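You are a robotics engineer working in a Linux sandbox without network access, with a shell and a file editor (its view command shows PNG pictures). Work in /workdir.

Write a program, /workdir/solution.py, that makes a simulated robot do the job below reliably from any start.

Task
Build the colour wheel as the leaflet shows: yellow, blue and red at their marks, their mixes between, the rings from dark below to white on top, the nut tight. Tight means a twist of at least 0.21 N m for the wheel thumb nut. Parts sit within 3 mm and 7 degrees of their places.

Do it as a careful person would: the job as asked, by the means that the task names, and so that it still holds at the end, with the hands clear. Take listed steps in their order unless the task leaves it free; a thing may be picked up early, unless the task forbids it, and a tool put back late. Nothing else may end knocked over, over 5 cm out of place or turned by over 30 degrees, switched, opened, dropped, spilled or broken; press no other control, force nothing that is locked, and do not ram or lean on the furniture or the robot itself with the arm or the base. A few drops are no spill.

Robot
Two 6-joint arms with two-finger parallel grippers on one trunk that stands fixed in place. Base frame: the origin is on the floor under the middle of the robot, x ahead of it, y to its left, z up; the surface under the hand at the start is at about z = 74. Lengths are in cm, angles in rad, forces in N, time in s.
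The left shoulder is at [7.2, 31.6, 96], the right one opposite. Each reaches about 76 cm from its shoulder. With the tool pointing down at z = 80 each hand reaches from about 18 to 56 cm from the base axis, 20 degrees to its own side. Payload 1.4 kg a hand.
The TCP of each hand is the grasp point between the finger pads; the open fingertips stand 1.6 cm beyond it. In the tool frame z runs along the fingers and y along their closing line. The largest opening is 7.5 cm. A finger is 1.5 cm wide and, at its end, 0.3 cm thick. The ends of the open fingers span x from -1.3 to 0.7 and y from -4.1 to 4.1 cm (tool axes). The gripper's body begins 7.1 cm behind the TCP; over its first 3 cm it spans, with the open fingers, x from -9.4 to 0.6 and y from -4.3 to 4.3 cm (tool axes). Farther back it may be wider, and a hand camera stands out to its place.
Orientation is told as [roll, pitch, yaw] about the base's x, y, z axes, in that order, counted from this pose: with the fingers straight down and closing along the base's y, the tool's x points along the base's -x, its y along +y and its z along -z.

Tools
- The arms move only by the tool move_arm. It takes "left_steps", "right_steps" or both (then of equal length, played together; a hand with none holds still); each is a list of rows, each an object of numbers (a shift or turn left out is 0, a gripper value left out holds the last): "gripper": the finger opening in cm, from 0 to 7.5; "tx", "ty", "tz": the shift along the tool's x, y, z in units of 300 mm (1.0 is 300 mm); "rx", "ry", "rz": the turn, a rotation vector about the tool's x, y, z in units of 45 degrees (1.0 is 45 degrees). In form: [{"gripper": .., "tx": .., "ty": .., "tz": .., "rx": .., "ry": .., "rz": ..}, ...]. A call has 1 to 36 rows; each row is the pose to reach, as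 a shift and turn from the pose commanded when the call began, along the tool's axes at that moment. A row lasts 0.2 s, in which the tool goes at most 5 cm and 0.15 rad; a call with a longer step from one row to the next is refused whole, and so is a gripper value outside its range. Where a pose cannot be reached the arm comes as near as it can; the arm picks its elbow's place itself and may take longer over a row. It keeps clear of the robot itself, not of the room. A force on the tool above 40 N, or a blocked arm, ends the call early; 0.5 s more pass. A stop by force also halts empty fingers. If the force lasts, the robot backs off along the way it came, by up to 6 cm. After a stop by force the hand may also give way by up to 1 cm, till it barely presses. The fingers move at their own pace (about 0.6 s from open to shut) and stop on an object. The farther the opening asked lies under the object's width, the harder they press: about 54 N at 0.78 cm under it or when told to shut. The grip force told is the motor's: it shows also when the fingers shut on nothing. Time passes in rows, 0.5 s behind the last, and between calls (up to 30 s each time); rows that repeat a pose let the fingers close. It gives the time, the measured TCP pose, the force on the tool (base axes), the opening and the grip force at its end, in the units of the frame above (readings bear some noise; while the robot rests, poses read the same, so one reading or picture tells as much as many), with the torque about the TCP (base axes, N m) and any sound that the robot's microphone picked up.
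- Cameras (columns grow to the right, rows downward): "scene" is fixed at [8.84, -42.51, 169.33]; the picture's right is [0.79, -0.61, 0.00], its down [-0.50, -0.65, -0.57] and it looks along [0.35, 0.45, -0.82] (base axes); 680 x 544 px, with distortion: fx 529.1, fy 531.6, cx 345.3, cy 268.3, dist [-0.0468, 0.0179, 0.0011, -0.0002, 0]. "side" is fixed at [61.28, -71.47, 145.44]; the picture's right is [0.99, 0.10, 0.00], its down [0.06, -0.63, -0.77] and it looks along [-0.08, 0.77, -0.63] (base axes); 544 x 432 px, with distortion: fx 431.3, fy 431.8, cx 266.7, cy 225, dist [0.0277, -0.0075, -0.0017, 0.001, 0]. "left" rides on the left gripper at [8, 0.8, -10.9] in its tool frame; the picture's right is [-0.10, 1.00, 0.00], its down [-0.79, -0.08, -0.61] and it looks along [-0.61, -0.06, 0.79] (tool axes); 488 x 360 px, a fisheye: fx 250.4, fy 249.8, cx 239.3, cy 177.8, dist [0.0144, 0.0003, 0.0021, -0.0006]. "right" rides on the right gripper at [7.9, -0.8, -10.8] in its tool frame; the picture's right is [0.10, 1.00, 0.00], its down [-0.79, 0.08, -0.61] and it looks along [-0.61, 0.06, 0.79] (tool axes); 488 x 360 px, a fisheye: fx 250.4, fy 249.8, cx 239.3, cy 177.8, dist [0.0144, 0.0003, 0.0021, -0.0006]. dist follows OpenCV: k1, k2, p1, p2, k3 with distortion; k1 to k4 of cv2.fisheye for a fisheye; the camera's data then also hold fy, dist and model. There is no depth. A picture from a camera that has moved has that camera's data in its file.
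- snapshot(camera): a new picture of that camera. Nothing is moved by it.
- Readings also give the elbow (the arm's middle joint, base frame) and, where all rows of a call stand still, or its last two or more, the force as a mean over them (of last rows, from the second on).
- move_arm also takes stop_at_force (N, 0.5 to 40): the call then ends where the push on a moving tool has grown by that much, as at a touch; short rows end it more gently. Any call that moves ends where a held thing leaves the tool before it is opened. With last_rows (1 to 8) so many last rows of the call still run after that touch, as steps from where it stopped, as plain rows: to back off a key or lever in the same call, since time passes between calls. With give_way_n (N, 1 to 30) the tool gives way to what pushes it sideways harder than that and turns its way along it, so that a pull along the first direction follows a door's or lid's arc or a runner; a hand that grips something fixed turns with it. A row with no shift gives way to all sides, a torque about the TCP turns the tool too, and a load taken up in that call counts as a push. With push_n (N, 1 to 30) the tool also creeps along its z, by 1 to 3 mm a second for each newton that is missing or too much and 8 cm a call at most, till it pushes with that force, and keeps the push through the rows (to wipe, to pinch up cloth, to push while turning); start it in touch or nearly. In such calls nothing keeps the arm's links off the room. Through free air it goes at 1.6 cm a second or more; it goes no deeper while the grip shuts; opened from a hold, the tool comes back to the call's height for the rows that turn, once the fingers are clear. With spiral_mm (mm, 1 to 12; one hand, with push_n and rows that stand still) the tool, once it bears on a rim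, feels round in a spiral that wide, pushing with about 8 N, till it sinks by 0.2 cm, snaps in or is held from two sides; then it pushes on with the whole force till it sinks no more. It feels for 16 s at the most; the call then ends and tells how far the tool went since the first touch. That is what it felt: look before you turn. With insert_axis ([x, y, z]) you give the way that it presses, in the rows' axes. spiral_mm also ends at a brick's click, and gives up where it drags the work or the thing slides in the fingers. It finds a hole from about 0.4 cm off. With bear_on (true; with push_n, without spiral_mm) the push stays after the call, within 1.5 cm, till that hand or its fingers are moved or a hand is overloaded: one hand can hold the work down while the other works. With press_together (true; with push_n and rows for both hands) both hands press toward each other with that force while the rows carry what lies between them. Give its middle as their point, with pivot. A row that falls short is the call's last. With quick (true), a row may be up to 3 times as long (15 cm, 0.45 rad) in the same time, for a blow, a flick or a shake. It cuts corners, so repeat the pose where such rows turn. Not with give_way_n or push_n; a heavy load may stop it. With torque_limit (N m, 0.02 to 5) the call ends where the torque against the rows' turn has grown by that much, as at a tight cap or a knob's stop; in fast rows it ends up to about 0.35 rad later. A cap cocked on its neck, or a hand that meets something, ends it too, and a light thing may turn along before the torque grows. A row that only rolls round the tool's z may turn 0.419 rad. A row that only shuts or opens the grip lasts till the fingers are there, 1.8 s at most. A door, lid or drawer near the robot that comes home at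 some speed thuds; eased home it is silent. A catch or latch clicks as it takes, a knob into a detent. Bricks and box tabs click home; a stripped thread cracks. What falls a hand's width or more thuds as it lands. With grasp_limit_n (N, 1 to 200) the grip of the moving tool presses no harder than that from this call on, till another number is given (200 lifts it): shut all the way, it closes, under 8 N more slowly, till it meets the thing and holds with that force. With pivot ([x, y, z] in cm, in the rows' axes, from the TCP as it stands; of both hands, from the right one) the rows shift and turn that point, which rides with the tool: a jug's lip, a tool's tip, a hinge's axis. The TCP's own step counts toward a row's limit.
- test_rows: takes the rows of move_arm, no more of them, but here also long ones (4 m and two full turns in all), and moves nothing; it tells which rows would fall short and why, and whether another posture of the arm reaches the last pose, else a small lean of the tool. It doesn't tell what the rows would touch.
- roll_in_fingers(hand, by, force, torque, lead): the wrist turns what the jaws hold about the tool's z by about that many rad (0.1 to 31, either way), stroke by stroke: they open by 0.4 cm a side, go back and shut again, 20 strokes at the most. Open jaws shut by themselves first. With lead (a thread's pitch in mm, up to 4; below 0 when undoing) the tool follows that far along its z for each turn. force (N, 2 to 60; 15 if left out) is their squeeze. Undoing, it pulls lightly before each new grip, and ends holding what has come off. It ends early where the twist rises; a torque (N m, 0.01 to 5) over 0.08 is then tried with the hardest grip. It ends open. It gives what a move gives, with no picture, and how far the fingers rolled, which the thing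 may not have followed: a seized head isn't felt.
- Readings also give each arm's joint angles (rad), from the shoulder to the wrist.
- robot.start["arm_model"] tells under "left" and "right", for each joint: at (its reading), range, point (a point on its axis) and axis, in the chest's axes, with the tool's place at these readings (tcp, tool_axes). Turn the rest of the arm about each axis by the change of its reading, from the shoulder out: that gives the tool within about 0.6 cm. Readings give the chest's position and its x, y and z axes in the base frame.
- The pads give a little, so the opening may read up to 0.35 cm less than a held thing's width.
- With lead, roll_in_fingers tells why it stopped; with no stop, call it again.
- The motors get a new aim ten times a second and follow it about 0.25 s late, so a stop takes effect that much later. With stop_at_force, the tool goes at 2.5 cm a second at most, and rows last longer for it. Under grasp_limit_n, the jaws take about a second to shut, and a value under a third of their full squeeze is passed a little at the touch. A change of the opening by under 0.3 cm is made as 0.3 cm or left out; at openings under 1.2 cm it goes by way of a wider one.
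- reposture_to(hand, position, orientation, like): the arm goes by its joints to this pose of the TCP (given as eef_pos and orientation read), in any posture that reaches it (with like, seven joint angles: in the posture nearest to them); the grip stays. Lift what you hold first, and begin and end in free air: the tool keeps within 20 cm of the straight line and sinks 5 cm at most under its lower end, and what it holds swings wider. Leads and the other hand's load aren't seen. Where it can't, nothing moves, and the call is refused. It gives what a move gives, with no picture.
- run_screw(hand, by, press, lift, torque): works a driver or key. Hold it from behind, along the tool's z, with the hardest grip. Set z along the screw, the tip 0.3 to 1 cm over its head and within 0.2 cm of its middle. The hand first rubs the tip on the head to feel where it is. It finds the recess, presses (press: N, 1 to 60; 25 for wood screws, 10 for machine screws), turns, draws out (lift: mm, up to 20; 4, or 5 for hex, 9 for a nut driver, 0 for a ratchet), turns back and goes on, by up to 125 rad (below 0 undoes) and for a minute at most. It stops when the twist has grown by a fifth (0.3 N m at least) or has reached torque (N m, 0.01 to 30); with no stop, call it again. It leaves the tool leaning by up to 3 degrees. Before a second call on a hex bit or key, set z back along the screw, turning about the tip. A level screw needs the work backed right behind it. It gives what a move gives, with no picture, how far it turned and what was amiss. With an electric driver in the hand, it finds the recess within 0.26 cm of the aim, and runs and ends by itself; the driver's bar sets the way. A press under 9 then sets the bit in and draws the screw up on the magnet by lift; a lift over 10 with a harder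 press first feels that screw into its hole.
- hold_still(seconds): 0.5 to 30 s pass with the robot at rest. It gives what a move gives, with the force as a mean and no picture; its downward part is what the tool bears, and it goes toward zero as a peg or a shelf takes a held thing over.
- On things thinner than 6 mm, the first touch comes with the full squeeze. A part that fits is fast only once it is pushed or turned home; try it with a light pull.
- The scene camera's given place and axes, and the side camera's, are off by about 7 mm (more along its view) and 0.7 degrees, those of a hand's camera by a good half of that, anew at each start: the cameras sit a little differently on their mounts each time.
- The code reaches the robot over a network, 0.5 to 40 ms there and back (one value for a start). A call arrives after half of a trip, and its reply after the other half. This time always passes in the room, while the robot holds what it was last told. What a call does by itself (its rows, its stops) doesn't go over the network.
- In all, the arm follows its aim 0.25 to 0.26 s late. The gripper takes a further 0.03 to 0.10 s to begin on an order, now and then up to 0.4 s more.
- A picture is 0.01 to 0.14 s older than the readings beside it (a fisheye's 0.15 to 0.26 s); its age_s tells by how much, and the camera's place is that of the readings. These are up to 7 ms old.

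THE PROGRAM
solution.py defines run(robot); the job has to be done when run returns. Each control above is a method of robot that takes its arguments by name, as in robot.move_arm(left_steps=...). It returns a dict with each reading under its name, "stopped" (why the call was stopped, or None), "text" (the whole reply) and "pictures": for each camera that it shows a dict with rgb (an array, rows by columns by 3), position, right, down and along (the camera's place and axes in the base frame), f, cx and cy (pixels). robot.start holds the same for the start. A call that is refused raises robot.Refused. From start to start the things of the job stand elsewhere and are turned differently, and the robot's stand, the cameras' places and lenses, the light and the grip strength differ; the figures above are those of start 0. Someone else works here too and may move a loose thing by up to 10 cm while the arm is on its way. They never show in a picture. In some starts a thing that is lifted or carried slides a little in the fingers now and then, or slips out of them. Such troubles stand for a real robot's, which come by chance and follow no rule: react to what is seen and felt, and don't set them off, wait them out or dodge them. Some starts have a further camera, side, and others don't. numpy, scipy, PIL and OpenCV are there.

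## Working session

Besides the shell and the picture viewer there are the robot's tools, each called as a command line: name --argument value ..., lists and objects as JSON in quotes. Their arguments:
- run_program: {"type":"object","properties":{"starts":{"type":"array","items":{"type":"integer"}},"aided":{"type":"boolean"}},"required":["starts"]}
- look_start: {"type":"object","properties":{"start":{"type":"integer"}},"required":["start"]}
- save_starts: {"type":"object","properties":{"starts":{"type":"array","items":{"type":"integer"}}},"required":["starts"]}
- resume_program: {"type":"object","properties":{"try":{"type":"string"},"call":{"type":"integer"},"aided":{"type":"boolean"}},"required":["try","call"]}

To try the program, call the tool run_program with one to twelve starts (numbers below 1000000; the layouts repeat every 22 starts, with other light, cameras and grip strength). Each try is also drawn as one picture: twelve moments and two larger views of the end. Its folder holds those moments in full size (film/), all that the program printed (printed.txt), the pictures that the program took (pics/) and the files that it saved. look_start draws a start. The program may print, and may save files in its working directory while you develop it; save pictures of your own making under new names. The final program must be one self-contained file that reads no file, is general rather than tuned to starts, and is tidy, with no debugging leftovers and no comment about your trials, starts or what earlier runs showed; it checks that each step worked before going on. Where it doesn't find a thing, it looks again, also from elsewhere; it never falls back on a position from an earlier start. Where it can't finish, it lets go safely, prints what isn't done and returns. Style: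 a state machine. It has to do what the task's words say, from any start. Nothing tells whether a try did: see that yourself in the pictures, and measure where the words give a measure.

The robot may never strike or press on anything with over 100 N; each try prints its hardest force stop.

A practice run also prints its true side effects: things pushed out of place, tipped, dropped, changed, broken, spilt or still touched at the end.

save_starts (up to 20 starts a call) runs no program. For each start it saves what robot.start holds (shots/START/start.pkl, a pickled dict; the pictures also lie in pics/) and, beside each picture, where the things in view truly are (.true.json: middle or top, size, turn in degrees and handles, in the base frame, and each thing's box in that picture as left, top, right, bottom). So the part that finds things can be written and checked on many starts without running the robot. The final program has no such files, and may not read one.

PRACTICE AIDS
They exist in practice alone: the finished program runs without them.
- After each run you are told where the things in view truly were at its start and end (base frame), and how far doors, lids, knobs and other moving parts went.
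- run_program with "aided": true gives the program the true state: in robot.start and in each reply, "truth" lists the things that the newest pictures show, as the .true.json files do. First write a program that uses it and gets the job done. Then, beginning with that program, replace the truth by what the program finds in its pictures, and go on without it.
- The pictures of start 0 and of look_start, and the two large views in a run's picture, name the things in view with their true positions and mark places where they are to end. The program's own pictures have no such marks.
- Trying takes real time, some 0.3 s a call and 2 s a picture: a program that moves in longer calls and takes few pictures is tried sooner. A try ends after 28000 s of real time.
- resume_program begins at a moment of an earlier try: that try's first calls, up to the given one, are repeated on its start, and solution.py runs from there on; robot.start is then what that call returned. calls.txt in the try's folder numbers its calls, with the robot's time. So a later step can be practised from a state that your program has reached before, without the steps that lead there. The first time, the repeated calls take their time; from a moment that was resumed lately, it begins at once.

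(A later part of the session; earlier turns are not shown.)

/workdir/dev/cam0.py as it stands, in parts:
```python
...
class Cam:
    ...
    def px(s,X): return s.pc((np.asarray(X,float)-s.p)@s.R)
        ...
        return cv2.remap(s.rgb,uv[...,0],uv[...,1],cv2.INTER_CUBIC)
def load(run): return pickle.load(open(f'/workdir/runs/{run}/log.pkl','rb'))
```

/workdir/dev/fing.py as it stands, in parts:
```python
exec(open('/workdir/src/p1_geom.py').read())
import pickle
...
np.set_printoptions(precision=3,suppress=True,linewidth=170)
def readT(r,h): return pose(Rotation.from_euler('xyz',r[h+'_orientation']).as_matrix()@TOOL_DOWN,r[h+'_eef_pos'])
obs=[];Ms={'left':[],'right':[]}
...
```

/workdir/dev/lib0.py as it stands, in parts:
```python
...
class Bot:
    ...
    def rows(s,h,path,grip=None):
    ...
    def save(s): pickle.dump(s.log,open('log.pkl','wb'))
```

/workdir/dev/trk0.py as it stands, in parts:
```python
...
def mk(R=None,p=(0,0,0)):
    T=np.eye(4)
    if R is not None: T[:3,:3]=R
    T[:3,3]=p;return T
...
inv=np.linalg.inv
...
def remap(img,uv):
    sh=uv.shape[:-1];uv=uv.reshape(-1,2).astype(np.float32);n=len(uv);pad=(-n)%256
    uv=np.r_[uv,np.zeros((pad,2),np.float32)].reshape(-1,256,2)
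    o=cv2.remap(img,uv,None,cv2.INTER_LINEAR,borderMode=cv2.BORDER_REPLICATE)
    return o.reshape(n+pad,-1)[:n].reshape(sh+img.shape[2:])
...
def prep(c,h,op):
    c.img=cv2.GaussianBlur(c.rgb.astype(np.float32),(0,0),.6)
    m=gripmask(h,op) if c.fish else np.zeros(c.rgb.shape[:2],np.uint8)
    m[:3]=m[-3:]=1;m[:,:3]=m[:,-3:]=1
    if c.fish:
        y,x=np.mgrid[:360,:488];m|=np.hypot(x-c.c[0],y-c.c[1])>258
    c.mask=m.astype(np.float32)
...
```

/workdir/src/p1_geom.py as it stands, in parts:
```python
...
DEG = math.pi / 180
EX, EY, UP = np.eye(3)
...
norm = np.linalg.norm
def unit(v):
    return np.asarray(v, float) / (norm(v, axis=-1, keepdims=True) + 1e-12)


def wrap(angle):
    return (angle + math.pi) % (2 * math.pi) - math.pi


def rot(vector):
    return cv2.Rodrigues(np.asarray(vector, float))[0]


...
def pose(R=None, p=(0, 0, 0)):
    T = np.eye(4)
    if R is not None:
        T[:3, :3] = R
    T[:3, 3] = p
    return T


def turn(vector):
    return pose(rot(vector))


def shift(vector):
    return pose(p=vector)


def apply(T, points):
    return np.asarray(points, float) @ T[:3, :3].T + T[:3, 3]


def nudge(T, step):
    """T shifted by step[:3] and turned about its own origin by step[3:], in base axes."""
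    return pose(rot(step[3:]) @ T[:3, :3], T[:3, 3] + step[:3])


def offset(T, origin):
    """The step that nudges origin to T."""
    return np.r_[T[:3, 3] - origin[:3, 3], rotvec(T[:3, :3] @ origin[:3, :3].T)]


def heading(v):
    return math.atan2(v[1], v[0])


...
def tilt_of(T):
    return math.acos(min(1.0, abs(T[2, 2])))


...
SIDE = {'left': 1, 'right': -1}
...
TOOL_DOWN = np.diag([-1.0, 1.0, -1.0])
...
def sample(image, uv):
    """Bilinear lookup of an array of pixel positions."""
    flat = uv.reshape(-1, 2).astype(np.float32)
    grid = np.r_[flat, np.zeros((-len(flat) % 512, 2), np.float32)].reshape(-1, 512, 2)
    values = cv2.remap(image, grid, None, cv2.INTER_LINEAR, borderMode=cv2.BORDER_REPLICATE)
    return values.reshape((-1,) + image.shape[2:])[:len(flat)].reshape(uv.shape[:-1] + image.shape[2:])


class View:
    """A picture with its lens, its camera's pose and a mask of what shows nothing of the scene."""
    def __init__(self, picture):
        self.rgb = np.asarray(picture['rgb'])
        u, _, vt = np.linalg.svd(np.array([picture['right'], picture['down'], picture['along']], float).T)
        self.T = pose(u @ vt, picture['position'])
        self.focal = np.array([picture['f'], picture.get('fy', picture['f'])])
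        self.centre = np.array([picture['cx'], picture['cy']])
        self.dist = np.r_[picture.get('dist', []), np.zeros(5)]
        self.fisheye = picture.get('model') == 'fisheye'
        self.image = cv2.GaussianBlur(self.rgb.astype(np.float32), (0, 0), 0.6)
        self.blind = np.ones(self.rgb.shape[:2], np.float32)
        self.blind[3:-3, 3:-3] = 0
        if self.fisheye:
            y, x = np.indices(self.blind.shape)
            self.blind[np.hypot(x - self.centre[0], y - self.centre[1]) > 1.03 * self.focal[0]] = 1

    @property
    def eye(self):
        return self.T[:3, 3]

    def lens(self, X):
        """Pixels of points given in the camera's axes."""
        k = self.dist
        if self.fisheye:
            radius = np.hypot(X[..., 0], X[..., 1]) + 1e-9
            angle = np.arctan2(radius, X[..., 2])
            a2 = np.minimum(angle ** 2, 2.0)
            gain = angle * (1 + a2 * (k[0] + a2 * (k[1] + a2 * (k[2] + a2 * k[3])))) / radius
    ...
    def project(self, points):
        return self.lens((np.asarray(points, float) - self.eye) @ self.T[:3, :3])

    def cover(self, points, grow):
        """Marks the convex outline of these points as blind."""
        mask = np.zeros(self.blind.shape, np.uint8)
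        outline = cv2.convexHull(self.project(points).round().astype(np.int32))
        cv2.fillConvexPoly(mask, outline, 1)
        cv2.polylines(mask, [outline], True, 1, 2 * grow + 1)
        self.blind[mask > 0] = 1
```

View /workdir/v/a.png

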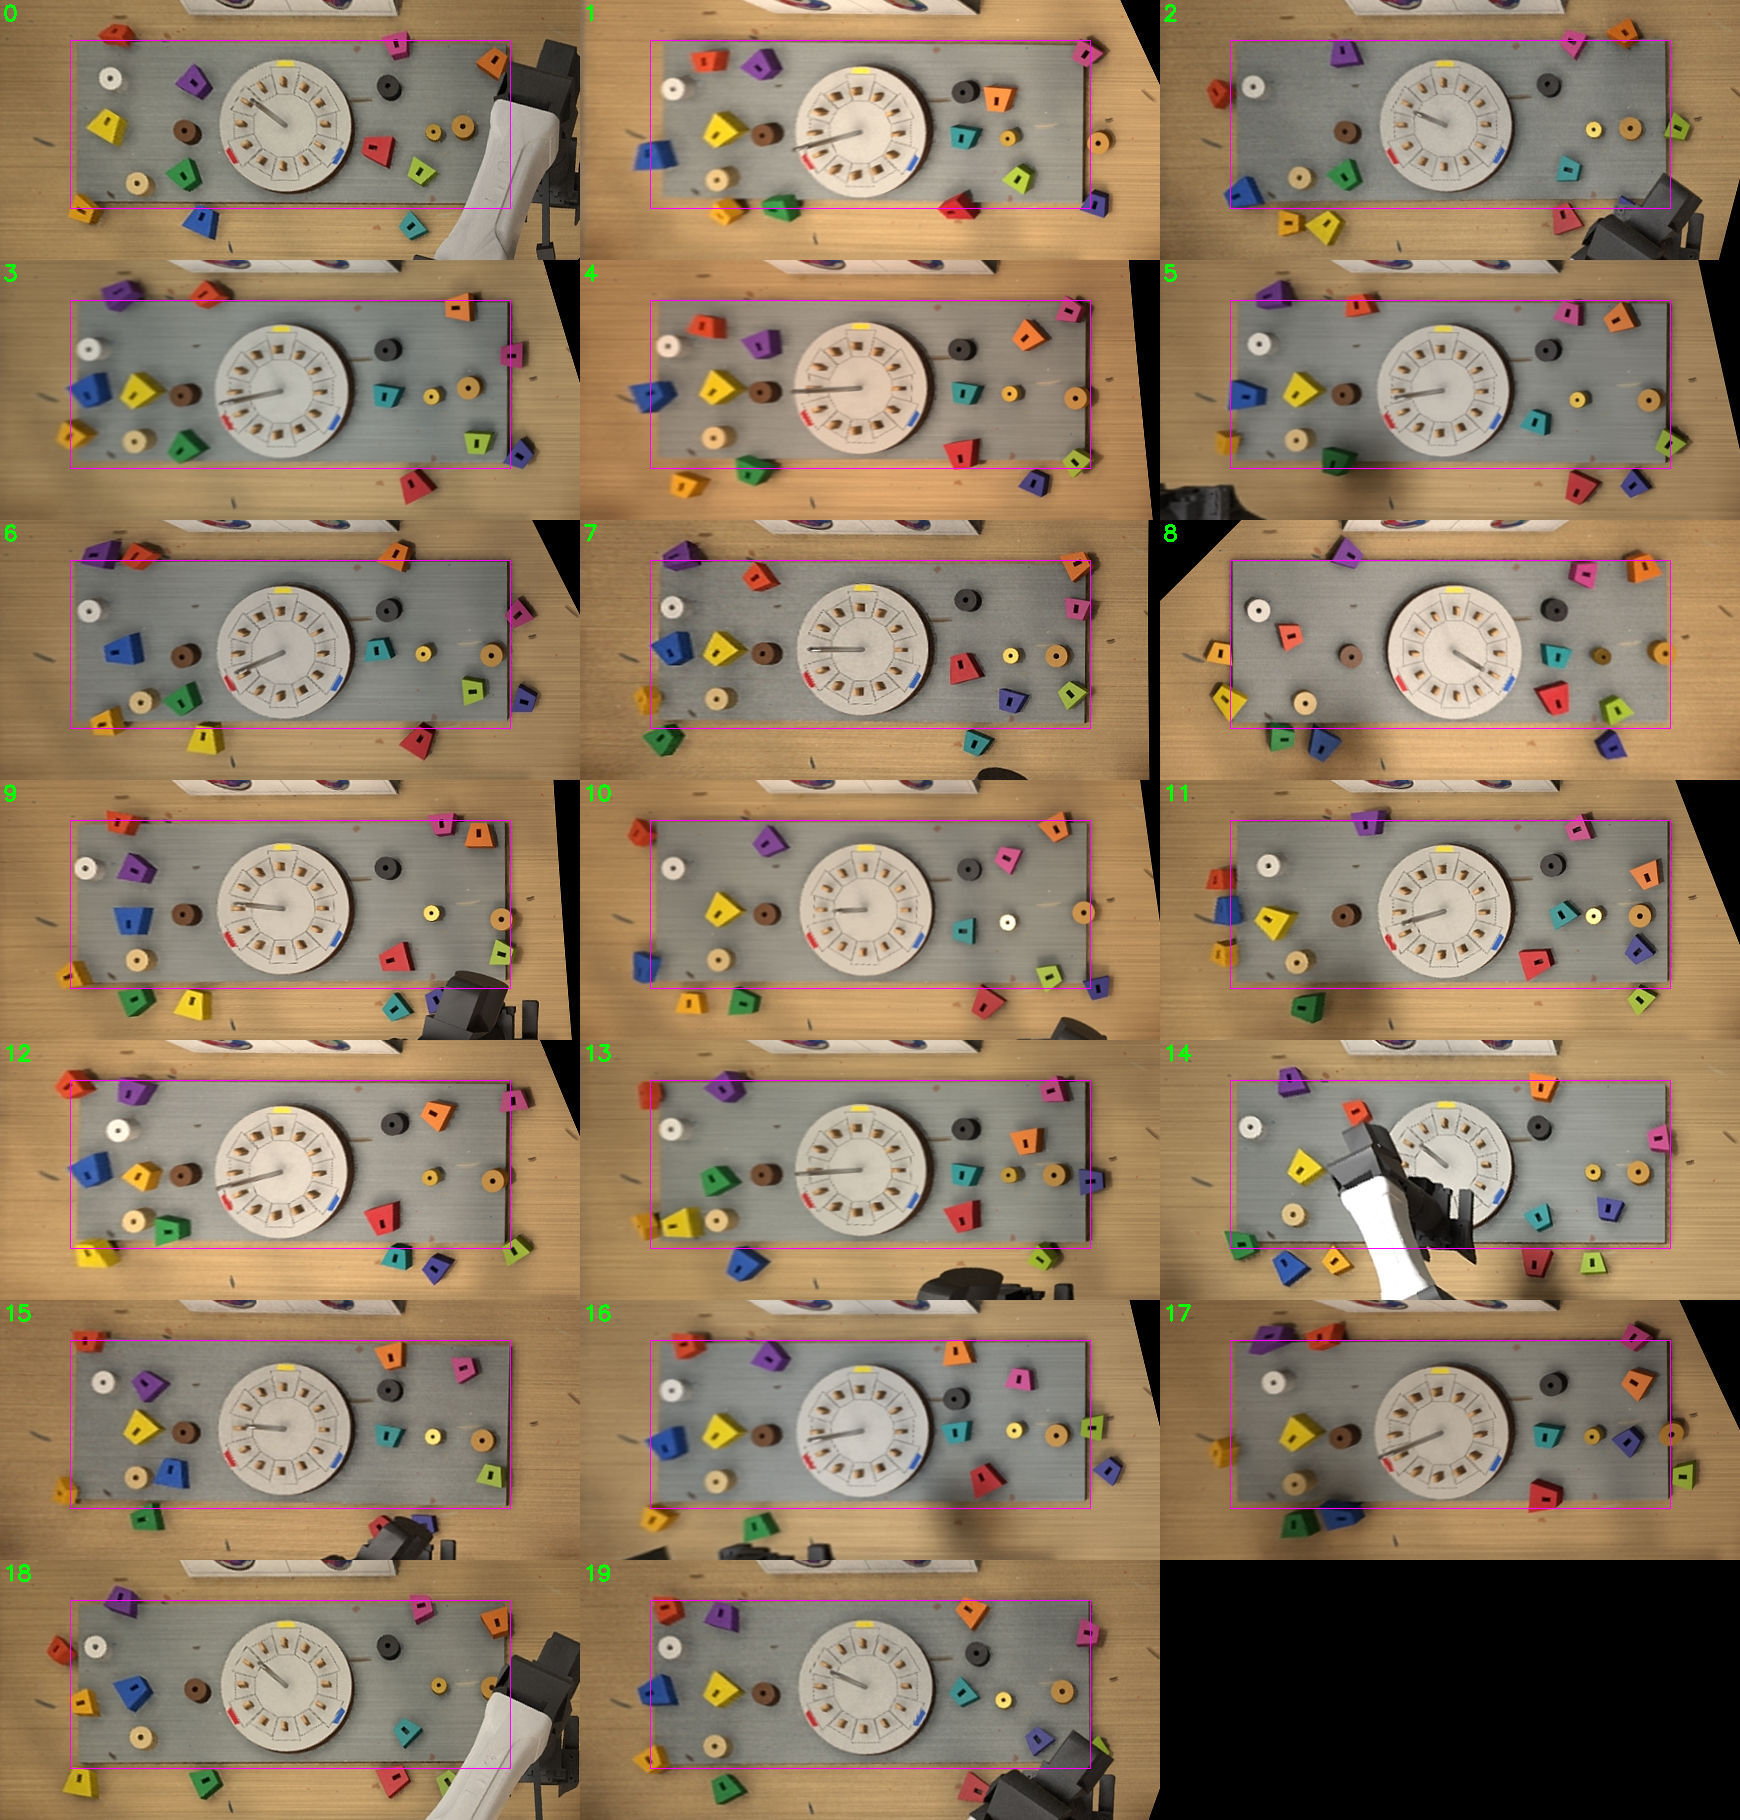

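```bash
cd /workdir/dev; cat > col1.py <<'EOF'
from trk0 import *
import json,colorsys
cams=pickle.load(open('col0.pkl','rb'));rows={}
def add(c,tr,W,tag):
    img=c.rgb.astype(np.float32);a=np.arange(48)*np.pi/24
    d=np.r_[np.c_[np.cos(a),np.sin(a),0*a]*4,np.c_[np.cos(a),np.sin(a),0*a]*11.2]+W
    uv=c.px(d);ok=(uv>5).all(1)&(uv<np.array(img.shape[1::-1])-5).all(1)
    if c.fish: ok&=remap(c.mask,uv)==0
    if ok.sum()<20: return
    s=remap(img,uv[ok]);s=s[s.sum(1)>=np.median(s.sum(1))];white=np.median(s,0)
    rows.setdefault('WHITE',[]).append((tag,white,white))
    ex=[dict(name='board',centre=[67,W[1]+5,74.4],size=[4,4,1.6],tilt=0),dict(name='table',centre=[30,W[1],73.2],size=[4,4,1.6],tilt=0)]
    for t in tr[1:]+ex:
        p=np.array(t['centre'])+[0,0,t['size'][2]/2];q=np.c_[np.cos(a),np.sin(a),0*a]*1.3+p;uv=c.px(q)
        ok=(uv>5).all(1)&(uv<np.array(img.shape[1::-1])-5).all(1)
        if c.fish: ok&=(remap(c.mask,uv)==0)&(np.linalg.norm(p-c.p)<45)
        if not ok.all() or ('box' not in t and t not in ex and not c.fish): continue
        rows.setdefault(t['name'].split()[0],[]).append((tag,np.median(remap(img,uv),0),white))
for n,cam,p,R in cams:
    if cam!='scene': continue
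    s=pickle.load(open(f'/workdir/shots/{n}/start.pkl','rb'));tr=json.load(open(f'/workdir/shots/{n}/pics/000_scene.true.json'))['things']
    c=Cam(s['pictures'][cam]);c.R=R;add(c,tr,np.array(tr[0]['centre'][:2]+[76.8]),f's{n}')
cal=pickle.load(open('cal2.pkl','rb'))
for run in ('005_start1','005_start4','005_start9'):
    n=int(run[9:]);tr=json.load(open(f'/workdir/shots/{n}/pics/000_scene.true.json'))['things'];L=[l for l in load(run) if l['tag']=='cal']
    for l in L:
        o=[o for o in cal if o['run']==run and np.allclose(o['camp'],l['pic']['position'])]
        if not o: continue
        o=o[0];c=Cam(l['pic']);prep(c,l['cam'],7.5);T=o['T0']@inv(o['T'])@mk(c.R,c.p);c.R=T[:3,:3];c.p=T[:3,3]
        add(c,tr,o['T0'][:3,3],f'h{n}')
for k,v in rows.items():
  for kind in 'sh':
    A=np.array([(c/w if k!='WHITE' else c/255) for t,c,w in v if t[0]==kind],np.float32)
    if not len(A): continue
    H=cv2.cvtColor(A[None],cv2.COLOR_RGB2HSV)[0];m=np.median(A,0);h0=cv2.cvtColor(m[None,None],cv2.COLOR_RGB2HSV)[0,0,0];H[:,0]=(H[:,0]-h0+180)%360-180+h0
    pc=lambda x,d:np.percentile(x,[3,25,50,75,97]).round(d).tolist()
    print(k.ljust(9),kind,len(A),m.round(2),'h',[round(x) for x in pc(H[:,0],0)],'s',[round(x,2) for x in pc(H[:,1],2)],'v',[round(x,2) for x in pc(H[:,2],2)])
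EOF
python3 col1.py
```

```text
WHITE     s 20 [0.8  0.77 0.7 ] h [31, 34, 37, 40, 49] s [0.06, 0.1, 0.14, 0.15, 0.19] v [0.73, 0.76, 0.8, 0.85, 0.93]
WHITE     h 238 [0.89 0.86 0.79] h [36, 37, 41, 45, 58] s [0.05, 0.08, 0.12, 0.13, 0.14] v [0.76, 0.85, 0.89, 0.94, 1.0]
yellow    s 20 [1.08 0.97 0.19] h [52, 52, 53, 53, 54] s [0.77, 0.81, 0.82, 0.84, 0.86] v [0.94, 1.06, 1.08, 1.11, 1.14]
yellow    h 54 [1.06 0.97 0.2 ] h [49, 53, 53, 54, 60] s [0.65, 0.78, 0.81, 0.83, 0.85] v [0.84, 1.02, 1.06, 1.08, 1.17]
lime      s 20 [0.76 0.9  0.36] h [61, 75, 75, 76, 77] s [0.29, 0.56, 0.61, 0.63, 0.71] v [0.57, 0.85, 0.9, 0.94, 0.96]
lime      h 22 [0.73 0.85 0.23] h [70, 72, 73, 73, 74] s [0.69, 0.72, 0.73, 0.74, 0.75] v [0.76, 0.84, 0.85, 0.97, 1.08]
green     s 20 [0.27 0.68 0.38] h [129, 132, 135, 135, 136] s [0.5, 0.58, 0.59, 0.6, 0.61] v [0.4, 0.64, 0.68, 0.69, 0.74]
green     h 64 [0.29 0.69 0.39] h [129, 132, 135, 136, 136] s [0.45, 0.56, 0.58, 0.6, 0.62] v [0.34, 0.62, 0.69, 0.74, 0.78]
teal      s 20 [0.31 0.76 0.81] h [185, 186, 186, 187, 187] s [0.55, 0.57, 0.61, 0.63, 0.66] v [0.76, 0.79, 0.81, 0.82, 0.83]
teal      h 99 [0.23 0.71 0.76] h [178, 183, 185, 185, 186] s [0.62, 0.66, 0.69, 0.71, 0.72] v [0.39, 0.66, 0.76, 0.79, 0.83]
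blue      s 20 [0.23 0.41 0.81] h [220, 221, 222, 222, 222] s [0.59, 0.69, 0.72, 0.73, 0.74] v [0.54, 0.76, 0.81, 0.85, 0.94]
blue      h 24 [0.25 0.44 0.89] h [221, 221, 222, 222, 223] s [0.7, 0.71, 0.72, 0.73, 0.73] v [0.77, 0.85, 0.89, 0.9, 0.94]
violet    s 20 [0.55 0.33 0.74] h [272, 273, 273, 274, 278] s [0.53, 0.55, 0.56, 0.57, 0.58] v [0.58, 0.64, 0.74, 0.77, 0.78]
violet    h 50 [0.57 0.34 0.77] h [272, 272, 273, 273, 275] s [0.56, 0.56, 0.57, 0.57, 0.58] v [0.72, 0.75, 0.77, 0.79, 0.88]
magenta   s 20 [0.87 0.37 0.66] h [325, 325, 325, 326, 328] s [0.52, 0.55, 0.57, 0.61, 0.62] v [0.76, 0.81, 0.87, 0.93, 0.99]
magenta   h 8 [0.9  0.34 0.65] h [326, 326, 327, 327, 333] s [0.59, 0.62, 0.62, 0.63, 0.63] v [0.85, 0.89, 0.9, 0.91, 0.91]
red       s 20 [0.92 0.31 0.34] h [354, 357, 357, 357, 358] s [0.5, 0.63, 0.67, 0.69, 0.72] v [0.65, 0.89, 0.92, 0.99, 1.0]
red       h 90 [0.87 0.24 0.27] h [357, 357, 358, 358, 360] s [0.64, 0.71, 0.74, 0.75, 0.79] v [0.46, 0.76, 0.87, 0.95, 1.01]
vermilion s 20 [0.92 0.36 0.22] h [9, 11, 11, 12, 15] s [0.6, 0.74, 0.75, 0.78, 0.78] v [0.8, 0.84, 0.92, 0.96, 1.06]
vermilion h 15 [0.95 0.36 0.22] h [11, 11, 11, 11, 12] s [0.74, 0.76, 0.77, 0.77, 0.78] v [0.92, 0.93, 0.95, 0.96, 0.98]
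orange    s 20 [1.05 0.62 0.31] h [23, 24, 25, 26, 27] s [0.64, 0.69, 0.72, 0.77, 0.82] v [0.94, 0.98, 1.05, 1.1, 1.15]
orange    h 21 [1.01 0.6  0.22] h [27, 28, 29, 31, 35] s [0.69, 0.7, 0.78, 0.79, 0.8] v [0.99, 1.0, 1.01, 1.03, 1.07]
amber     s 20 [1.04 0.77 0.21] h [37, 40, 41, 41, 43] s [0.59, 0.76, 0.79, 0.81, 0.85] v [0.89, 0.93, 1.04, 1.06, 1.12]
amber     h 30 [1.03 0.82 0.25] h [41, 42, 43, 45, 47] s [0.7, 0.73, 0.76, 0.8, 0.83] v [0.99, 1.0, 1.03, 1.05, 1.14]
black     s 20 [0.33 0.33 0.34] h [233, 245, 260, 289, 352] s [0.01, 0.02, 0.02, 0.03, 0.04] v [0.29, 0.32, 0.34, 0.35, 0.38]
black     h 70 [0.28 0.27 0.26] h [6, 13, 18, 22, 37] s [0.04, 0.05, 0.06, 0.07, 0.11] v [0.23, 0.27, 0.28, 0.3, 0.32]
umber     s 19 [0.54 0.38 0.28] h [21, 24, 24, 24, 25] s [0.38, 0.47, 0.48, 0.49, 0.51] v [0.5, 0.52, 0.54, 0.54, 0.58]
umber     h 96 [0.55 0.39 0.29] h [23, 23, 24, 24, 25] s [0.45, 0.47, 0.48, 0.5, 0.53] v [0.34, 0.53, 0.55, 0.56, 0.63]
ochre     s 20 [0.92 0.71 0.39] h [35, 36, 36, 36, 38] s [0.53, 0.56, 0.57, 0.59, 0.68] v [0.83, 0.88, 0.92, 0.93, 0.96]
ochre     h 20 [0.86 0.63 0.23] h [37, 38, 38, 38, 38] s [0.71, 0.73, 0.74, 0.74, 0.75] v [0.79, 0.85, 0.86, 0.88, 0.94]
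board     s 20 [0.66 0.68 0.69] h [57, 186, 193, 199, 271] s [0.01, 0.03, 0.05, 0.05, 0.07] v [0.61, 0.67, 0.69, 0.76, 0.85]
board     h 63 [0.94 0.93 0.92] h [-139, 7, 30, 47, 181] s [0.0, 0.01, 0.01, 0.02, 0.22] v [0.68, 0.88, 0.94, 0.96, 1.03]
table     s 20 [0.95 0.81 0.61] h [35, 35, 36, 36, 37] s [0.35, 0.35, 0.36, 0.36, 0.37] v [0.89, 0.92, 0.95, 0.96, 0.97]
table     h 114 [0.96 0.81 0.61] h [33, 35, 35, 35, 36] s [0.34, 0.35, 0.36, 0.36, 0.43] v [0.62, 0.91, 0.96, 0.97, 1.0]
indigo    s 18 [0.37 0.37 0.72] h [234, 240, 240, 241, 242] s [0.26, 0.46, 0.48, 0.5, 0.55] v [0.58, 0.66, 0.72, 0.75, 0.79]
indigo    h 22 [0.29 0.28 0.69] h [241, 241, 241, 242, 242] s [0.54, 0.59, 0.6, 0.6, 0.61] v [0.48, 0.63, 0.69, 0.7, 0.71]
```

```bash
cd /workdir/src; python3 - <<'EOF'
s=open('p1_geom.py').read()
s=s.replace('''    @property
    def eye(self):
        return self.T[:3, 3]
''','''        self.balance(np.array([205.0, 197.0, 180.0]))

    def balance(self, white):
        """Scales the colours so that the wheel's white face reads (1, 1, 1)."""
        self.image = cv2.GaussianBlur((self.rgb / white).astype(np.float32), (0, 0), 0.6)
        self.hsv = cv2.cvtColor(cv2.GaussianBlur(self.image, (0, 0), 0.6), cv2.COLOR_RGB2HSV)

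    @property
    def eye(self):
        return self.T[:3, 3]
''').replace('''        self.image = cv2.GaussianBlur(self.rgb.astype(np.float32), (0, 0), 0.6)
''','').replace('''> 1.03 * self.focal[0]] = 1

        self.balance''','''> 1.03 * self.focal[0]] = 1
        self.balance''')
open('p1_geom.py','w').write(s)
EOF
cat > p2_shapes.py <<'EOF'


# ---------------------------------------------------------------------------- shapes

# Colours against the wheel's white: hue and its tolerance (degrees), ranges of saturation and of value.
COLOURS = {
    'yellow': (53, 7, 0.50, 1.1, 0.30, 2.0), 'lime': (74, 12, 0.40, 1.1, 0.25, 2.0),
    'green': (133, 25, 0.33, 1.1, 0.15, 2.0), 'teal': (184, 18, 0.33, 1.1, 0.18, 2.0),
    'blue': (221, 10, 0.40, 1.1, 0.18, 2.0), 'indigo': (242, 11, 0.27, 1.1, 0.15, 2.0),
    'violet': (275, 17, 0.30, 1.1, 0.15, 2.0), 'magenta': (327, 15, 0.35, 1.1, 0.22, 2.0),
    'red': (357.5, 7.5, 0.42, 1.1, 0.22, 2.0), 'vermilion': (11.5, 7, 0.50, 1.1, 0.28, 2.0),
    'orange': (26, 7, 0.56, 1.1, 0.40, 2.0), 'amber': (41, 7, 0.56, 1.1, 0.35, 2.0),
    'black': (0, 999, -0.2, 0.28, 0.04, 0.42), 'umber': (24, 9, 0.33, 0.66, 0.15, 0.70),
    'ochre': (36, 8, 0.47, 0.90, 0.35, 2.0), 'sand': (39, 10, 0.22, 0.52, 0.42, 2.0),
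    'white': (0, 999, -0.2, 0.16, 0.50, 2.0), 'nut': (46, 16, 0.22, 1.1, 0.22, 2.0),
    'peg': (30, 20, 0.22, 1.1, 0.15, 2.0), 'board': (0, 999, -0.2, 0.17, 0.30, 2.0),
}


def likeness(hsv, colour):
    """How well pixels match a colour, from 0 to 1."""
    hue, tolerance, pale, strong, dark, bright = colour
    off = ((hsv[..., 0] - hue + 180) % 360 - 180) / tolerance
    saturation = np.minimum(hsv[..., 1] - pale, strong - hsv[..., 1]) / 0.12
    value = np.minimum(hsv[..., 2] / dark - 1, 1 - hsv[..., 2] / bright) / 0.25
    return np.clip(saturation + 0.5, 0, 1) * np.clip(value + 0.5, 0, 1) / (1 + off ** 4)


# What an edge looks like: the border of a colour, the same but also a fold within it,
# darker on its left, lighter on its left, a thin printed line.
BORDER, FOLD, DARK, LIGHT, LINE = range(5)
EDGE = np.dtype([('point', float, 3), ('along', float, 3), ('left', float, 3), ('right', float, 3),
                 ('kind', int), ('colour', float, 6)])


def edge(a, b, count, kind, left=UP, right=-UP, colour='white'):
    """Samples along an edge, with the normals of the faces to its left and right."""
    a, b = np.asarray(a, float), np.asarray(b, float)
    samples = np.zeros(count, EDGE)
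    share = (np.arange(count) + 1) / (count + 1) if count > 1 else np.array([0.3])
    samples['point'], samples['along'] = a + share[:, None] * (b - a), unit(b - a)
    samples['left'], samples['right'], samples['kind'], samples['colour'] = left, right, kind, COLOURS[colour]
    return samples


def loop(corners, z, spacing, kind, up=1, colour='white'):
    """Samples round an outline drawn anticlockwise on a face that looks up or down."""
    corners = np.c_[corners, np.full(len(corners), z)][::up]
    return np.concatenate([edge(a, b, max(1, round(norm(b - a) / spacing)), kind, UP * up, -UP * up, colour)
                           for a, b in zip(corners, np.roll(corners, -1, 0))])


def circle(radius, count):
    angles = np.arange(count) * 2 * math.pi / count
    return np.c_[np.cos(angles), np.sin(angles)] * radius * (1 + (math.pi / count) ** 2 / 2.4)


def oblong(x, half_x, half_y):
    return np.array([[x - half_x, -half_y], [x + half_x, -half_y], [x + half_x, half_y], [x - half_x, half_y]])


def extrude(outline, low, high):
    return np.array([[x, y, z] for z in (low, high) for x, y in outline])


def planes(points):
    equations = ConvexHull(points).equations
    return equations[np.unique(equations.round(4), axis=0, return_index=True)[1]]


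class Shape:
    """Edge samples, and the convex solids that can hide them."""

    def __init__(self, edges, solids=()):
        self.edges, self.solids = np.concatenate(edges), list(solids)

    def moved(self, T):
        edges = self.edges.copy()
        edges['point'] = apply(T, edges['point'])
        for field in ('along', 'left', 'right'):
            edges[field] = edges[field] @ T[:3, :3].T
        return Shape([edges], [solid @ inv(T) for solid in self.solids])

    def __add__(self, other):
        return Shape([self.edges, other.edges], self.solids + other.solids)

    def hidden(self, eye):
        rays, hidden = self.edges['point'] - eye, np.zeros(len(self.edges), bool)
        for solid in self.solids:
            rate = rays @ solid[:, :3].T + 1e-9
            crossing = -(solid[:, :3] @ eye + solid[:, 3] + 0.02) / rate
            hidden |= np.where(rate < 0, crossing, 0).max(1) < np.where(rate > 0, crossing, 1).min(1).clip(None, 1)
        return hidden

    def seen(self, eye):
        """The samples in sight, each running with the face that shows on its left."""
        edges = self.edges[~self.hidden(eye)]
        sight = unit(eye - edges['point'])
        left, right = (sight * edges['left']).sum(1), (sight * edges['right']).sum(1)
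        folded = (left > 0) & (right > 0)
        edges['along'][left <= 0] *= -1
        edges['kind'][(edges['kind'] == FOLD) & ~folded] = BORDER
        flat = (edges['left'] * edges['right']).sum(1) < -0.99
        return edges[np.where(flat, left > 0.1, np.where(folded, (edges['kind'] == FOLD) &
                                                         (np.minimum(left, right) > 0.12), (left > 0) | (right > 0)))]


def prism(outline, low, high, spacing, colour, kind=FOLD, top=True):
    edges, corners = [], np.c_[outline, np.zeros(len(outline))]
    normals = unit(np.cross(np.roll(corners, -1, 0) - corners, UP))
    for i, (a, b) in enumerate(zip(corners, np.roll(corners, -1, 0))):
        count = max(1, round(norm(b - a) / spacing))
        if top:
            edges.append(edge(a + UP * high, b + UP * high, count, kind, UP, normals[i], colour))
        edges.append(edge(b + UP * low, a + UP * low, count, kind, -UP, normals[i], colour))
        edges.append(edge(a + UP * low, a + UP * high, max(2, round((high - low) / spacing)),
                          kind if len(outline) == 4 else BORDER, normals[i - 1], normals[i], colour))
    return Shape(edges, [planes(extrude(outline, low, high))])


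TABLE_Z, BOARD_Z, DISC_Z = 74.0, 75.2, 76.78
BOARD_HALF = np.array([16.0, 43.0])
DISC_RADIUS, INNER_RADIUS, PEG_RADIUS, PEG_HEIGHT, POST_HEIGHT = 13.0, 6.19, 8.23, 1.35, 9.6
HUES = ['yellow', 'lime', 'green', 'teal', 'blue', 'indigo',
        'violet', 'magenta', 'red', 'vermilion', 'orange', 'amber']
RINGS = ['black', 'umber', 'ochre', 'sand', 'white']
LEAFLET_ORDER = ['red', 'blue', 'yellow', 'orange', 'violet', 'green',
                 'indigo', 'teal', 'lime', 'amber', 'vermilion', 'magenta'] + RINGS + ['nut']
WEDGE = math.tan(15 * DEG)


class Part:
    """A block, a ring or the nut: its shape about its middle, its seat on the wheel, and where it is."""

    def __init__(self, name):
        self.name, self.colour, self.round = name, COLOURS[name], name not in HUES
        if self.round:
            self.width, self.height = (3.2, 1.3) if name == 'nut' else (4.4, 1.6)
            outline, hole = circle(self.width / 2, 24), circle(0.4 if name == 'nut' else 0.52, 12)
            self.seat = shift(UP * (1.6 * (RINGS + ['nut']).index(name) + self.height / 2))
        else:
            index = HUES.index(name)
            self.width, self.height = (5.3, 3.9, 4.6, 3.9)[index % 4], 1.8
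            half, inner = self.width / 2, INNER_RADIUS * WEDGE - 0.075
            outer = inner + self.width * WEDGE
            outline = np.array([[-half, -inner], [half, -outer], [half, outer], [-half, inner]])
            hole = oblong(PEG_RADIUS - INNER_RADIUS - half, 0.83, 0.43)
            self.seat = turn(UP * -30 * DEG * index) @ shift([INNER_RADIUS + half, 0, 0.9])
        top = self.height / 2
        self.corners = extrude(outline, -top, top)
        self.body = prism(outline, -top, top, 0.5, name)
        self.shape = self.body + Shape([loop(hole, top, 0.3, DARK), loop(hole, -top, 0.3, DARK, -1)])
        self.T = None
        self.fitted = False


def wheel_shape():
    """The bare base about the middle of its face, the yellow mark along x."""
    post = planes(extrude(circle(0.45, 8), 0, POST_HEIGHT))
    shape = Shape([loop(circle(DISC_RADIUS, 120), 0, 1, LIGHT)], [post])
    for index, name in enumerate(HUES):
        near, far = INNER_RADIUS, INNER_RADIUS + Part(name).width
        edges = [edge([near, -near * WEDGE, 0], [near, near * WEDGE, 0], 5, LINE),
                 edge([far, -far * WEDGE, 0], [far, far * WEDGE, 0], 9, LINE),
                 edge([near, near * WEDGE, 0], [near + 3.9, (near + 3.9) * WEDGE, 0], 5, LINE)]
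        if index % 4 == 0:
            edges.append(loop([[11.7, -1.53], [12.6, -1.65], [12.6, 1.65], [11.7, 1.53]], 0, 0.5, BORDER, colour=name))
        peg = prism(oblong(PEG_RADIUS, 0.76, 0.36), 0, 1.2, 0.5, 'peg', BORDER, top=False)
        shape += (Shape(edges) + peg).moved(turn(UP * -30 * DEG * index))
    return shape


# One finger in tool axes, y counted outward from the pad: its outline as the hand camera sees it.
FINGER = np.array([[-4.14, 0.11, -2.55], [-0.58, 0, 1.6], [0.71, 0.07, 1.6], [0.7, 0.66, -1.49], [0.74, 2.09, -5.05]])
FINGER_TIP = np.array([[0.71, 0, 1.6], [0.71, 0.15, 1.6], [-0.58, 0, 1.6], [0.7, 0.66, -1.5], [0.7, 0, -1.5],
                       [-3.3, 0.1, -1.5]])
FINGER_ROOT = np.array([[0.7, 0.66, -1.5], [0.7, 0, -1.5], [-3.3, 0.1, -1.5], [0.74, 2.2, -5], [0.74, 2.6, -7],
                        [-7, 0.2, -5.8], [-7, 2.6, -7], [0.74, 0.2, -7]])
PALM = np.array([[x, y, z] for x, z in ((0.8, -6.2), (0.8, -10), (-3, -13)) for y in np.linspace(-6, 6, 7)])
MOUNT_AXES = np.array([[-0.0975, -0.787, -0.6095], [0.9952, -0.077, -0.0597], [0, -0.6122, 0.7907]])


def finger_points(points, side, opening):
    return (points + [0, opening / 2, 0]) * [1, side, 1]


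def finger_shape(opening):
    edges = []
    for side in (1, -1):
        corners = finger_points(FINGER, side, opening)
        for i, count in enumerate((10, 2, 6, 10)):
            a, b = corners[i:i + 2][::-side]
            edges.append(edge(a, b, count, DARK, EX, -EX))
    return Shape(edges)


def nominal_mount(hand):
    side = SIDE[hand]
    u, _, vt = np.linalg.svd(np.diag([1, side, 1]) @ MOUNT_AXES @ np.diag([side, 1, 1]))
    return pose(u @ vt, [8.02, 0.785 * side, -10.95])


# ---------------------------------------------------------------------------- fitting shapes to pictures

Fit = namedtuple('Fit', 'T support count')
RANDOM = np.random.default_rng(0)


def outward(view, T, edges):
    """Pixels of edge samples, and the directions to their right."""
    points = apply(T, edges['point'])
    uv = view.project(points)
    along = unit(view.project(points + 0.02 * edges['along'] @ T[:3, :3].T) - uv)
    return uv, along[:, ::-1] * [-1, 1]


def find_edges(view, T, edges, reach):
    """For each sample the best matching edge within reach pixels: its place, normal and weight."""
    uv, normal = outward(view, T, edges)
    steps = np.arange(-math.ceil(reach) - 3, math.ceil(reach) + 3.1, 0.5)
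    line = uv[:, None] + steps[:, None] * normal[:, None]
    aside = normal[:, None, ::-1] * [-1, 1]
    rgb = (sample(view.image, line - aside) + sample(view.image, line) + sample(view.image, line + aside)) / 3
    like = likeness(cv2.cvtColor(rgb, cv2.COLOR_RGB2HSV), edges['colour'].T[..., None])
    grey, blind = rgb.mean(2), sample(view.blind, line) > 0

    def at(profile, k):
        return profile[:, 6 + k:len(steps) - 6 + k]

    level = at(grey, -2) + at(grey, 2) + 0.1
    change = at(rgb, -2) - at(rgb, 2)
    contrast = norm(change, axis=2) / level
    ridge = (np.minimum(at(grey, -5), at(grey, 5)) / 2 + (at(grey, -5) + at(grey, 5)) / 4 - at(grey, 0)) * 3 / level
    plain = np.ptp(at(rgb, 0), axis=2) < 0.35 * at(rgb, 0).max(2)
    gate = np.choose(edges['kind'][:, None], [
        at(like, -4) * (1 - 0.6 * at(like, 4)), at(like, -4) * at(like, 4),
        change.sum(2) < 0, at(rgb, -2).min(2) > at(rgb, 2).min(2), plain])
    strength = np.where(edges['kind'][:, None] == LINE, ridge, contrast)
    peak = np.zeros(strength.shape, bool)
    peak[:, 1:-1] = (strength[:, 1:-1] >= strength[:, 2:]) & (strength[:, 1:-1] > strength[:, :-2])
    quality = np.clip(strength - 0.04, 0, 0.3) * gate * (peak & ~at(blind, -3) & ~at(blind, 3))
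    rows = np.arange(len(edges))
    best = (quality * np.exp(-(at(steps[None], 0) / reach) ** 2)).argmax(1).clip(1, strength.shape[1] - 2)
    before, top, after = (strength[rows, best + k] for k in (-1, 0, 1))
    fine = np.clip((before - after) / (2 * (before - 2 * top + after) - 1e-9), -0.5, 0.5)
    distance = steps[6 + best] + fine / 2
    in_sight = ~blind[:, len(steps) // 2]
    return uv + normal * distance[:, None], normal, np.clip(quality[rows, best] / 0.1, 0, 1) * in_sight, in_sight


def refine(view, shape, T, spread, prior=None, reaches=(4, 3, 2, 2)):
    """The pose near T that puts the shape's edges on the picture's, weighed against a prior pose."""
    prior = T if prior is None else prior
    stiffness = 1 / np.square(spread)
    for reach in reaches:
        edges = shape.seen(apply(inv(T), view.eye))
        if len(edges) < 4:
            return Fit(T, 0.0, 0)
        target, normal, weight, in_sight = find_edges(view, T, edges, reach)
        for _ in range(3):
            points = apply(T, edges['point'])
            uv = view.project(points)
            error = ((target - uv) * normal).sum(1)
            slope = np.stack([((view.project(points + 0.01 * e) - uv) * normal).sum(1) for e in np.eye(3)], 1) / 0.01
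            J = np.c_[slope, np.cross(points - T[:3, 3], slope)]
            w = weight / (1 + (error / (0.35 * reach)) ** 2) ** 2
            T = nudge(T, np.linalg.solve(J.T @ (J * w[:, None]) + np.diag(stiffness),
                                         J.T @ (w * error) - stiffness * offset(T, prior)))
    agreed = weight / (1 + error ** 4)
    counted = in_sight & ((edges['kind'] != FOLD) | (agreed > 0.5))
    return Fit(T, agreed[counted].sum() / max(counted.sum(), 8), int((agreed > 0.3).sum()))


def search(view, shape, field, T, spread, polarity, pivot=None, blur=(0.5, 0.4, 0.3, 0.2), tries=200):
    """Random search about T for a pose whose edges follow a field; polarity tells by kind which side is high."""
    edges = shape.edges[np.isin(shape.edges['kind'], list(polarity)) & ~shape.hidden(apply(inv(T), view.eye))
                        if len(shape.solids) > 1 else np.isin(shape.edges['kind'], list(polarity))]
    edges = edges[::1 + len(edges) // 160]
    pivot = T[:3, 3] if pivot is None else pivot
    sense = np.array([polarity[kind] for kind in edges['kind']])
    flat = (edges['left'] * edges['right']).sum(1) < -0.99
    layers = np.dstack([field, view.blind]).astype(np.float32)
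    pixels_per_cm = view.focal[0] / norm(T[:3, 3] - view.eye)
    mean, covariance = np.zeros(6), np.diag(np.square(spread))
    for index, width in enumerate(blur):
        steps = RANDOM.multivariate_normal(mean, covariance, tries * (3 if index == 0 else 1), method='cholesky')
        steps[0] = mean
        turns = Rotation.from_rotvec(steps[:, 3:]).as_matrix()
        axes = view.T[:3, :3].T @ turns @ T[:3, :3]
        origins = (pivot + turns @ (T[:3, 3] - pivot) + steps[:, :3] - view.eye) @ view.T[:3, :3]
        points, along, left, right = (edges[name] @ axes.transpose(0, 2, 1)
                                      for name in ('point', 'along', 'left', 'right'))
        points = points + origins[:, None]
        facing = ((points * left).sum(2) < 0) * 1.0 - ((points * right).sum(2) < 0) * ~flat
        uv = view.lens(points)
        normal = unit(view.lens(points + 0.02 * along) - uv)[..., ::-1] * [-1, 1]
        normal *= facing[..., None] * max(1.0, width * pixels_per_cm)
        inside, outside = sample(layers, uv - normal), sample(layers, uv + normal)
        clear = np.clip(1 - 2 * (inside[..., 1] + outside[..., 1]), 0, 1)
        value = np.clip((inside[..., 0] - outside[..., 0]) * sense, -1, 1) * clear + 0.3 * (1 - clear) * abs(facing)
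        score = value.sum(1) / (abs(facing).sum(1) + 1) - 0.01 * np.square(steps / spread).sum(1)
        elite = steps[np.argsort(-score)[:max(14, tries // 16)]]
        mean, covariance = elite[:7].mean(0), 1.3 * np.cov(elite.T) + np.diag(np.square(spread)) / 200
    R = rot(elite[0, 3:])
    return pose(R @ T[:3, :3], pivot + R @ (T[:3, 3] - pivot) + elite[0, :3]), score.max()
EOF
cat > p3_find.py <<'EOF'


def spread(sideways, vertical, tilt, yaw):
    return np.array([sideways, sideways, vertical, tilt * DEG, tilt * DEG, yaw * DEG])


def track_wheel(view, shape, T, doubt):
    """The wheel near T; doubt is how far off that may be, in cm."""
    best = refine(view, shape, T, spread(1, 1, 3, 3) * max(doubt, 0.5), reaches=(6, 4, 3, 2, 2))
    whiteness = np.log(cv2.GaussianBlur(view.image, (0, 0), 1.2).min(2) + 0.05) / 0.3
    for _ in range(3 if doubt > 0.5 or best.support < 0.6 else 0):
        guess = search(view, shape, whiteness, T, spread(1, 1, 3.5, 3.5) * max(doubt, 0.4) * 0.7,
                       {LIGHT: 1, BORDER: -1, FOLD: -1}, view.eye, (0.7, 0.55, 0.4, 0.3, 0.2, 0.15), 400)[0]
        best = max(best, refine(view, shape, guess, spread(1, 1, 3, 3) * max(doubt, 0.5), T), key=lambda f: f.support)
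        if best.support > 0.7:
            break
    return best


def track_part(view, part, T, doubt, starts=(np.eye(4),), rounds=(0.5, 0.4, 0.3, 0.2)):
    """The part near T, by the best of several ways of lying; doubt is the spread of T."""
    field = likeness(view.hsv, part.colour)
    if part.name in ('white', 'nut', 'sand'):
        field *= np.clip(view.hsv[..., 2], 0, 1.2) ** (3 if part.name == 'white' else 0.5) * 1.3
    guesses = [search(view, part.shape, field, T @ start, doubt, {BORDER: 1, FOLD: 1, DARK: -1}, blur=rounds)
               for start in starts]
    guesses.sort(key=lambda guess: -guess[1])
    reach = np.clip(0.25 * view.focal[0] / norm(T[:3, 3] - view.eye), 2, 5)
    fits = []
    for guess, _ in guesses[:3]:
        prior = min((T @ start for start in starts), key=lambda P: norm(offset(guess, P)[3:]))
        fits.append(refine(view, part.shape, guess, doubt, prior, (reach, reach * 0.7, 2, 2)))
    return max(fits, key=lambda fit: fit.support)


def ways_of_lying(part):
    return [np.eye(4)] if part.round else [turn(UP * k * 60 * DEG) for k in range(6)]
EOF
cd ../dev; cat > base.py <<'EOF'
import glob
for f in sorted(glob.glob('/workdir/src/p[0-9]*.py')): exec(compile(open(f).read(),f,'exec'))
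import pickle,json,time,sys
from PIL import Image
np.set_printoptions(precision=2,suppress=True,linewidth=170)
def readT(r,h): return pose(Rotation.from_euler('xyz',r[h+'_orientation']).as_matrix()@TOOL_DOWN,r[h+'_eef_pos'])
def loadlog(run): return pickle.load(open(f'/workdir/runs/{run}/log.pkl','rb'))
def truth(n): return {t['name'].split()[0]:t for t in json.load(open(f'/workdir/shots/{n}/pics/000_scene.true.json'))['things']}
def draw(v,items,sc=2,box=None,dim=True):
    im=cv2.resize(v.rgb,None,fx=sc,fy=sc,interpolation=cv2.INTER_CUBIC)
    if dim: im[cv2.resize(v.blind,None,fx=sc,fy=sc)>0]//=2
    for sh,T in items:
        e=sh.seen(apply(inv(T),v.eye))
        for u,k in zip(v.project(apply(T,e['point'])),e['kind']):
            cv2.circle(im,tuple(((u+.5)*sc-.5).round().astype(int).tolist()),1,[(0,255,0),(255,0,255),(0,255,255),(255,0,0),(0,0,255)][k],-1)
    return im
def mont(ims,cols,out='/workdir/v/a.png'):
    h=max(i.shape[0] for i in ims);w=max(i.shape[1] for i in ims);W=np.zeros((h*((len(ims)+cols-1)//cols),w*cols,3),np.uint8)
    for k,i in enumerate(ims): W[h*(k//cols):h*(k//cols)+i.shape[0],w*(k%cols):w*(k%cols)+i.shape[1]]=i
    Image.fromarray(W).save(out)
def crop(im,uv,sc,half=110):
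    p=cv2.copyMakeBorder(im,600,600,600,600,cv2.BORDER_CONSTANT);x,y=(np.clip(uv*sc,-300,np.array(im.shape[1::-1])+300)+600).astype(int);return p[y-half:y+half,x-half:x+half].copy()
def label(im,t): cv2.putText(im,t,(2,13),0,.45,(255,255,255),3);cv2.putText(im,t,(2,13),0,.45,(0,0,0),1);return im
EOF
cat > t10.py <<'EOF'
exec(open('base.py').read())
WS=wheel_shape();print(len(WS.edges))
def white_of(v,W):
    d=apply(W,np.c_[np.r_[circle(4,24),circle(11.3,36)],np.zeros(60)]);uv=v.project(d);ok=sample(v.blind,uv)==0
    s=sample(v.rgb,uv[ok]).astype(float);return np.median(s[s.sum(1)>=np.median(s.sum(1))],0)
ims=[];res=[]
for run,n in (('005_start1',1),('005_start4',4),('005_start9',9)):
  tr=truth(n);W=shift(tr['wheel']['centre'][:2]+[DISC_Z]);mount={}
  for l in [l for l in loadlog(run) if l['tag']=='cal'][::4]:
    h=l['cam'];v=View(l['pic']);Tt=readT(l['last'],h)
    if h not in mount:
        v.T=nominal_mount(h);f=refine(v,finger_shape(7.5),np.eye(4),spread(.3,.3,1.5,1.5),reaches=(14,9,5,3,2));mount[h]=inv(f.T)@v.T;print(h,f.support,offset(mount[h],v.T))
    v.T=mount[h]
    for s in(1,-1):
        for P in (FINGER_TIP,FINGER_ROOT): v.cover(finger_points(P,s,7.5),2)
    v.cover(PALM,3)
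    v.T=Tt@mount[h];t=time.time();f=track_wheel(v,WS,W,1.2);t=time.time()-t
    v.T=W@inv(f.T)@v.T;v.balance(white_of(v,W));f2=track_wheel(v,WS,W,.2)
    if f.support<.7: print(run,f.support,f.count,f2.support,t)
    v.T=W@inv(f2.T)@v.T
    for name,q in tr.items():
        if name=='wheel': continue
        c=np.array(q['centre']);uv=v.project(c)
        if norm(c-v.eye)>36 or sample(cv2.dilate(v.blind,np.ones((25,25))),uv[None])[0]>0: continue
        p=Part(name);t=time.time();g=track_part(v,p,shift(c+RANDOM.normal(0,.6,3)*[1,1,.5]),spread(1,.6,12,22),ways_of_lying(p));t=time.time()-t
        ye=wrap(heading(g.T[:3,0])-(q['yaw']+90)*DEG)/DEG*(not p.round)
        res.append([*(g.T[:3,3]-c),ye,tilt_of(g.T)/DEG-q['tilt'],g.support,t,(g.T[:3,3]-c)@unit(c-v.eye),norm(c-v.eye)])
        ims.append(label(crop(draw(v,[(p.shape,g.T)],3),uv,3),f"{g.support:.2f} y{ye:.0f} t{tilt_of(g.T)/DEG:.0f}/{q['tilt']} z{res[-1][2]:.1f}"))
res=np.array(res);print(len(res),np.median(res,0),np.percentile(abs(res),90,axis=0),sep='\n')
mont([ims[i] for i in np.argsort(res[:,5])[np.r_[0:16,np.linspace(16,len(res)-1,16).astype(int)]]],8)
EOF
time python3 t10.py
```

```text
591
left 0.8876609071723759 [-0.82 -0.19  0.07 -0.01  0.   -0.  ]
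005_start1 0.6179528232137169 157 0.6188162225014425 0.3873012065887451
right 0.9529158906921908 [-0.52 -0.35  0.12  0.    0.    0.  ]
left 0.9832019304648344 [-0.76 -0.3   0.19 -0.01  0.    0.  ]
005_start4 0.6583904537018839 187 0.6528168721125084 0.3510310649871826
right 0.8484623281779898 [-0.    0.1  -0.6  -0.    0.01 -0.01]
005_start4 0.674550388651386 353 0.6703078699368276 0.32744264602661133
005_start4 0.6338497110900101 279 0.6367672627838472 0.32378339767456055
left 0.9843172404292633 [-0.53  0.1   0.17 -0.01 -0.    0.  ]
005_start9 0.6462634424459255 186 0.6392682269294834 0.38392138481140137
005_start9 0.6308855652321321 253 0.6298329264287219 0.4503347873687744
right 0.9261677681923263 [-0.09  0.05  0.07  0.    0.01  0.  ]
005_start9 0.6289607196025979 262 0.627261907134664 0.39054322242736816
005_start9 0.6025957965227942 341 0.5938881182248978 0.3843197822570801
005_start9 0.5530529549204497 225 0.5516161438397836 0.41278815269470215
005_start9 0.6551314815218079 76 0.654006839395098 0.4027373790740967
005_start9 0.582664667686392 313 0.5802768642081529 0.4152185916900635
005_start9 0.6132480041040723 319 0.6110093950798162 0.4211111068725586
005_start9 0.5566250618103118 296 0.5542959535267534 0.4738950729370117
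005_start9 0.4977909908515477 247 0.4955390722055732 0.40299510955810547
77
[ 0.03 -0.01 -0.39  0.07  1.02  0.92  0.21  0.42 30.58]
[ 0.37  0.44  0.61  2.46  3.76  0.98  0.25  0.84 35.61]
real	0m36.585s
user	0m34.400s
sys	0m0.374s
```

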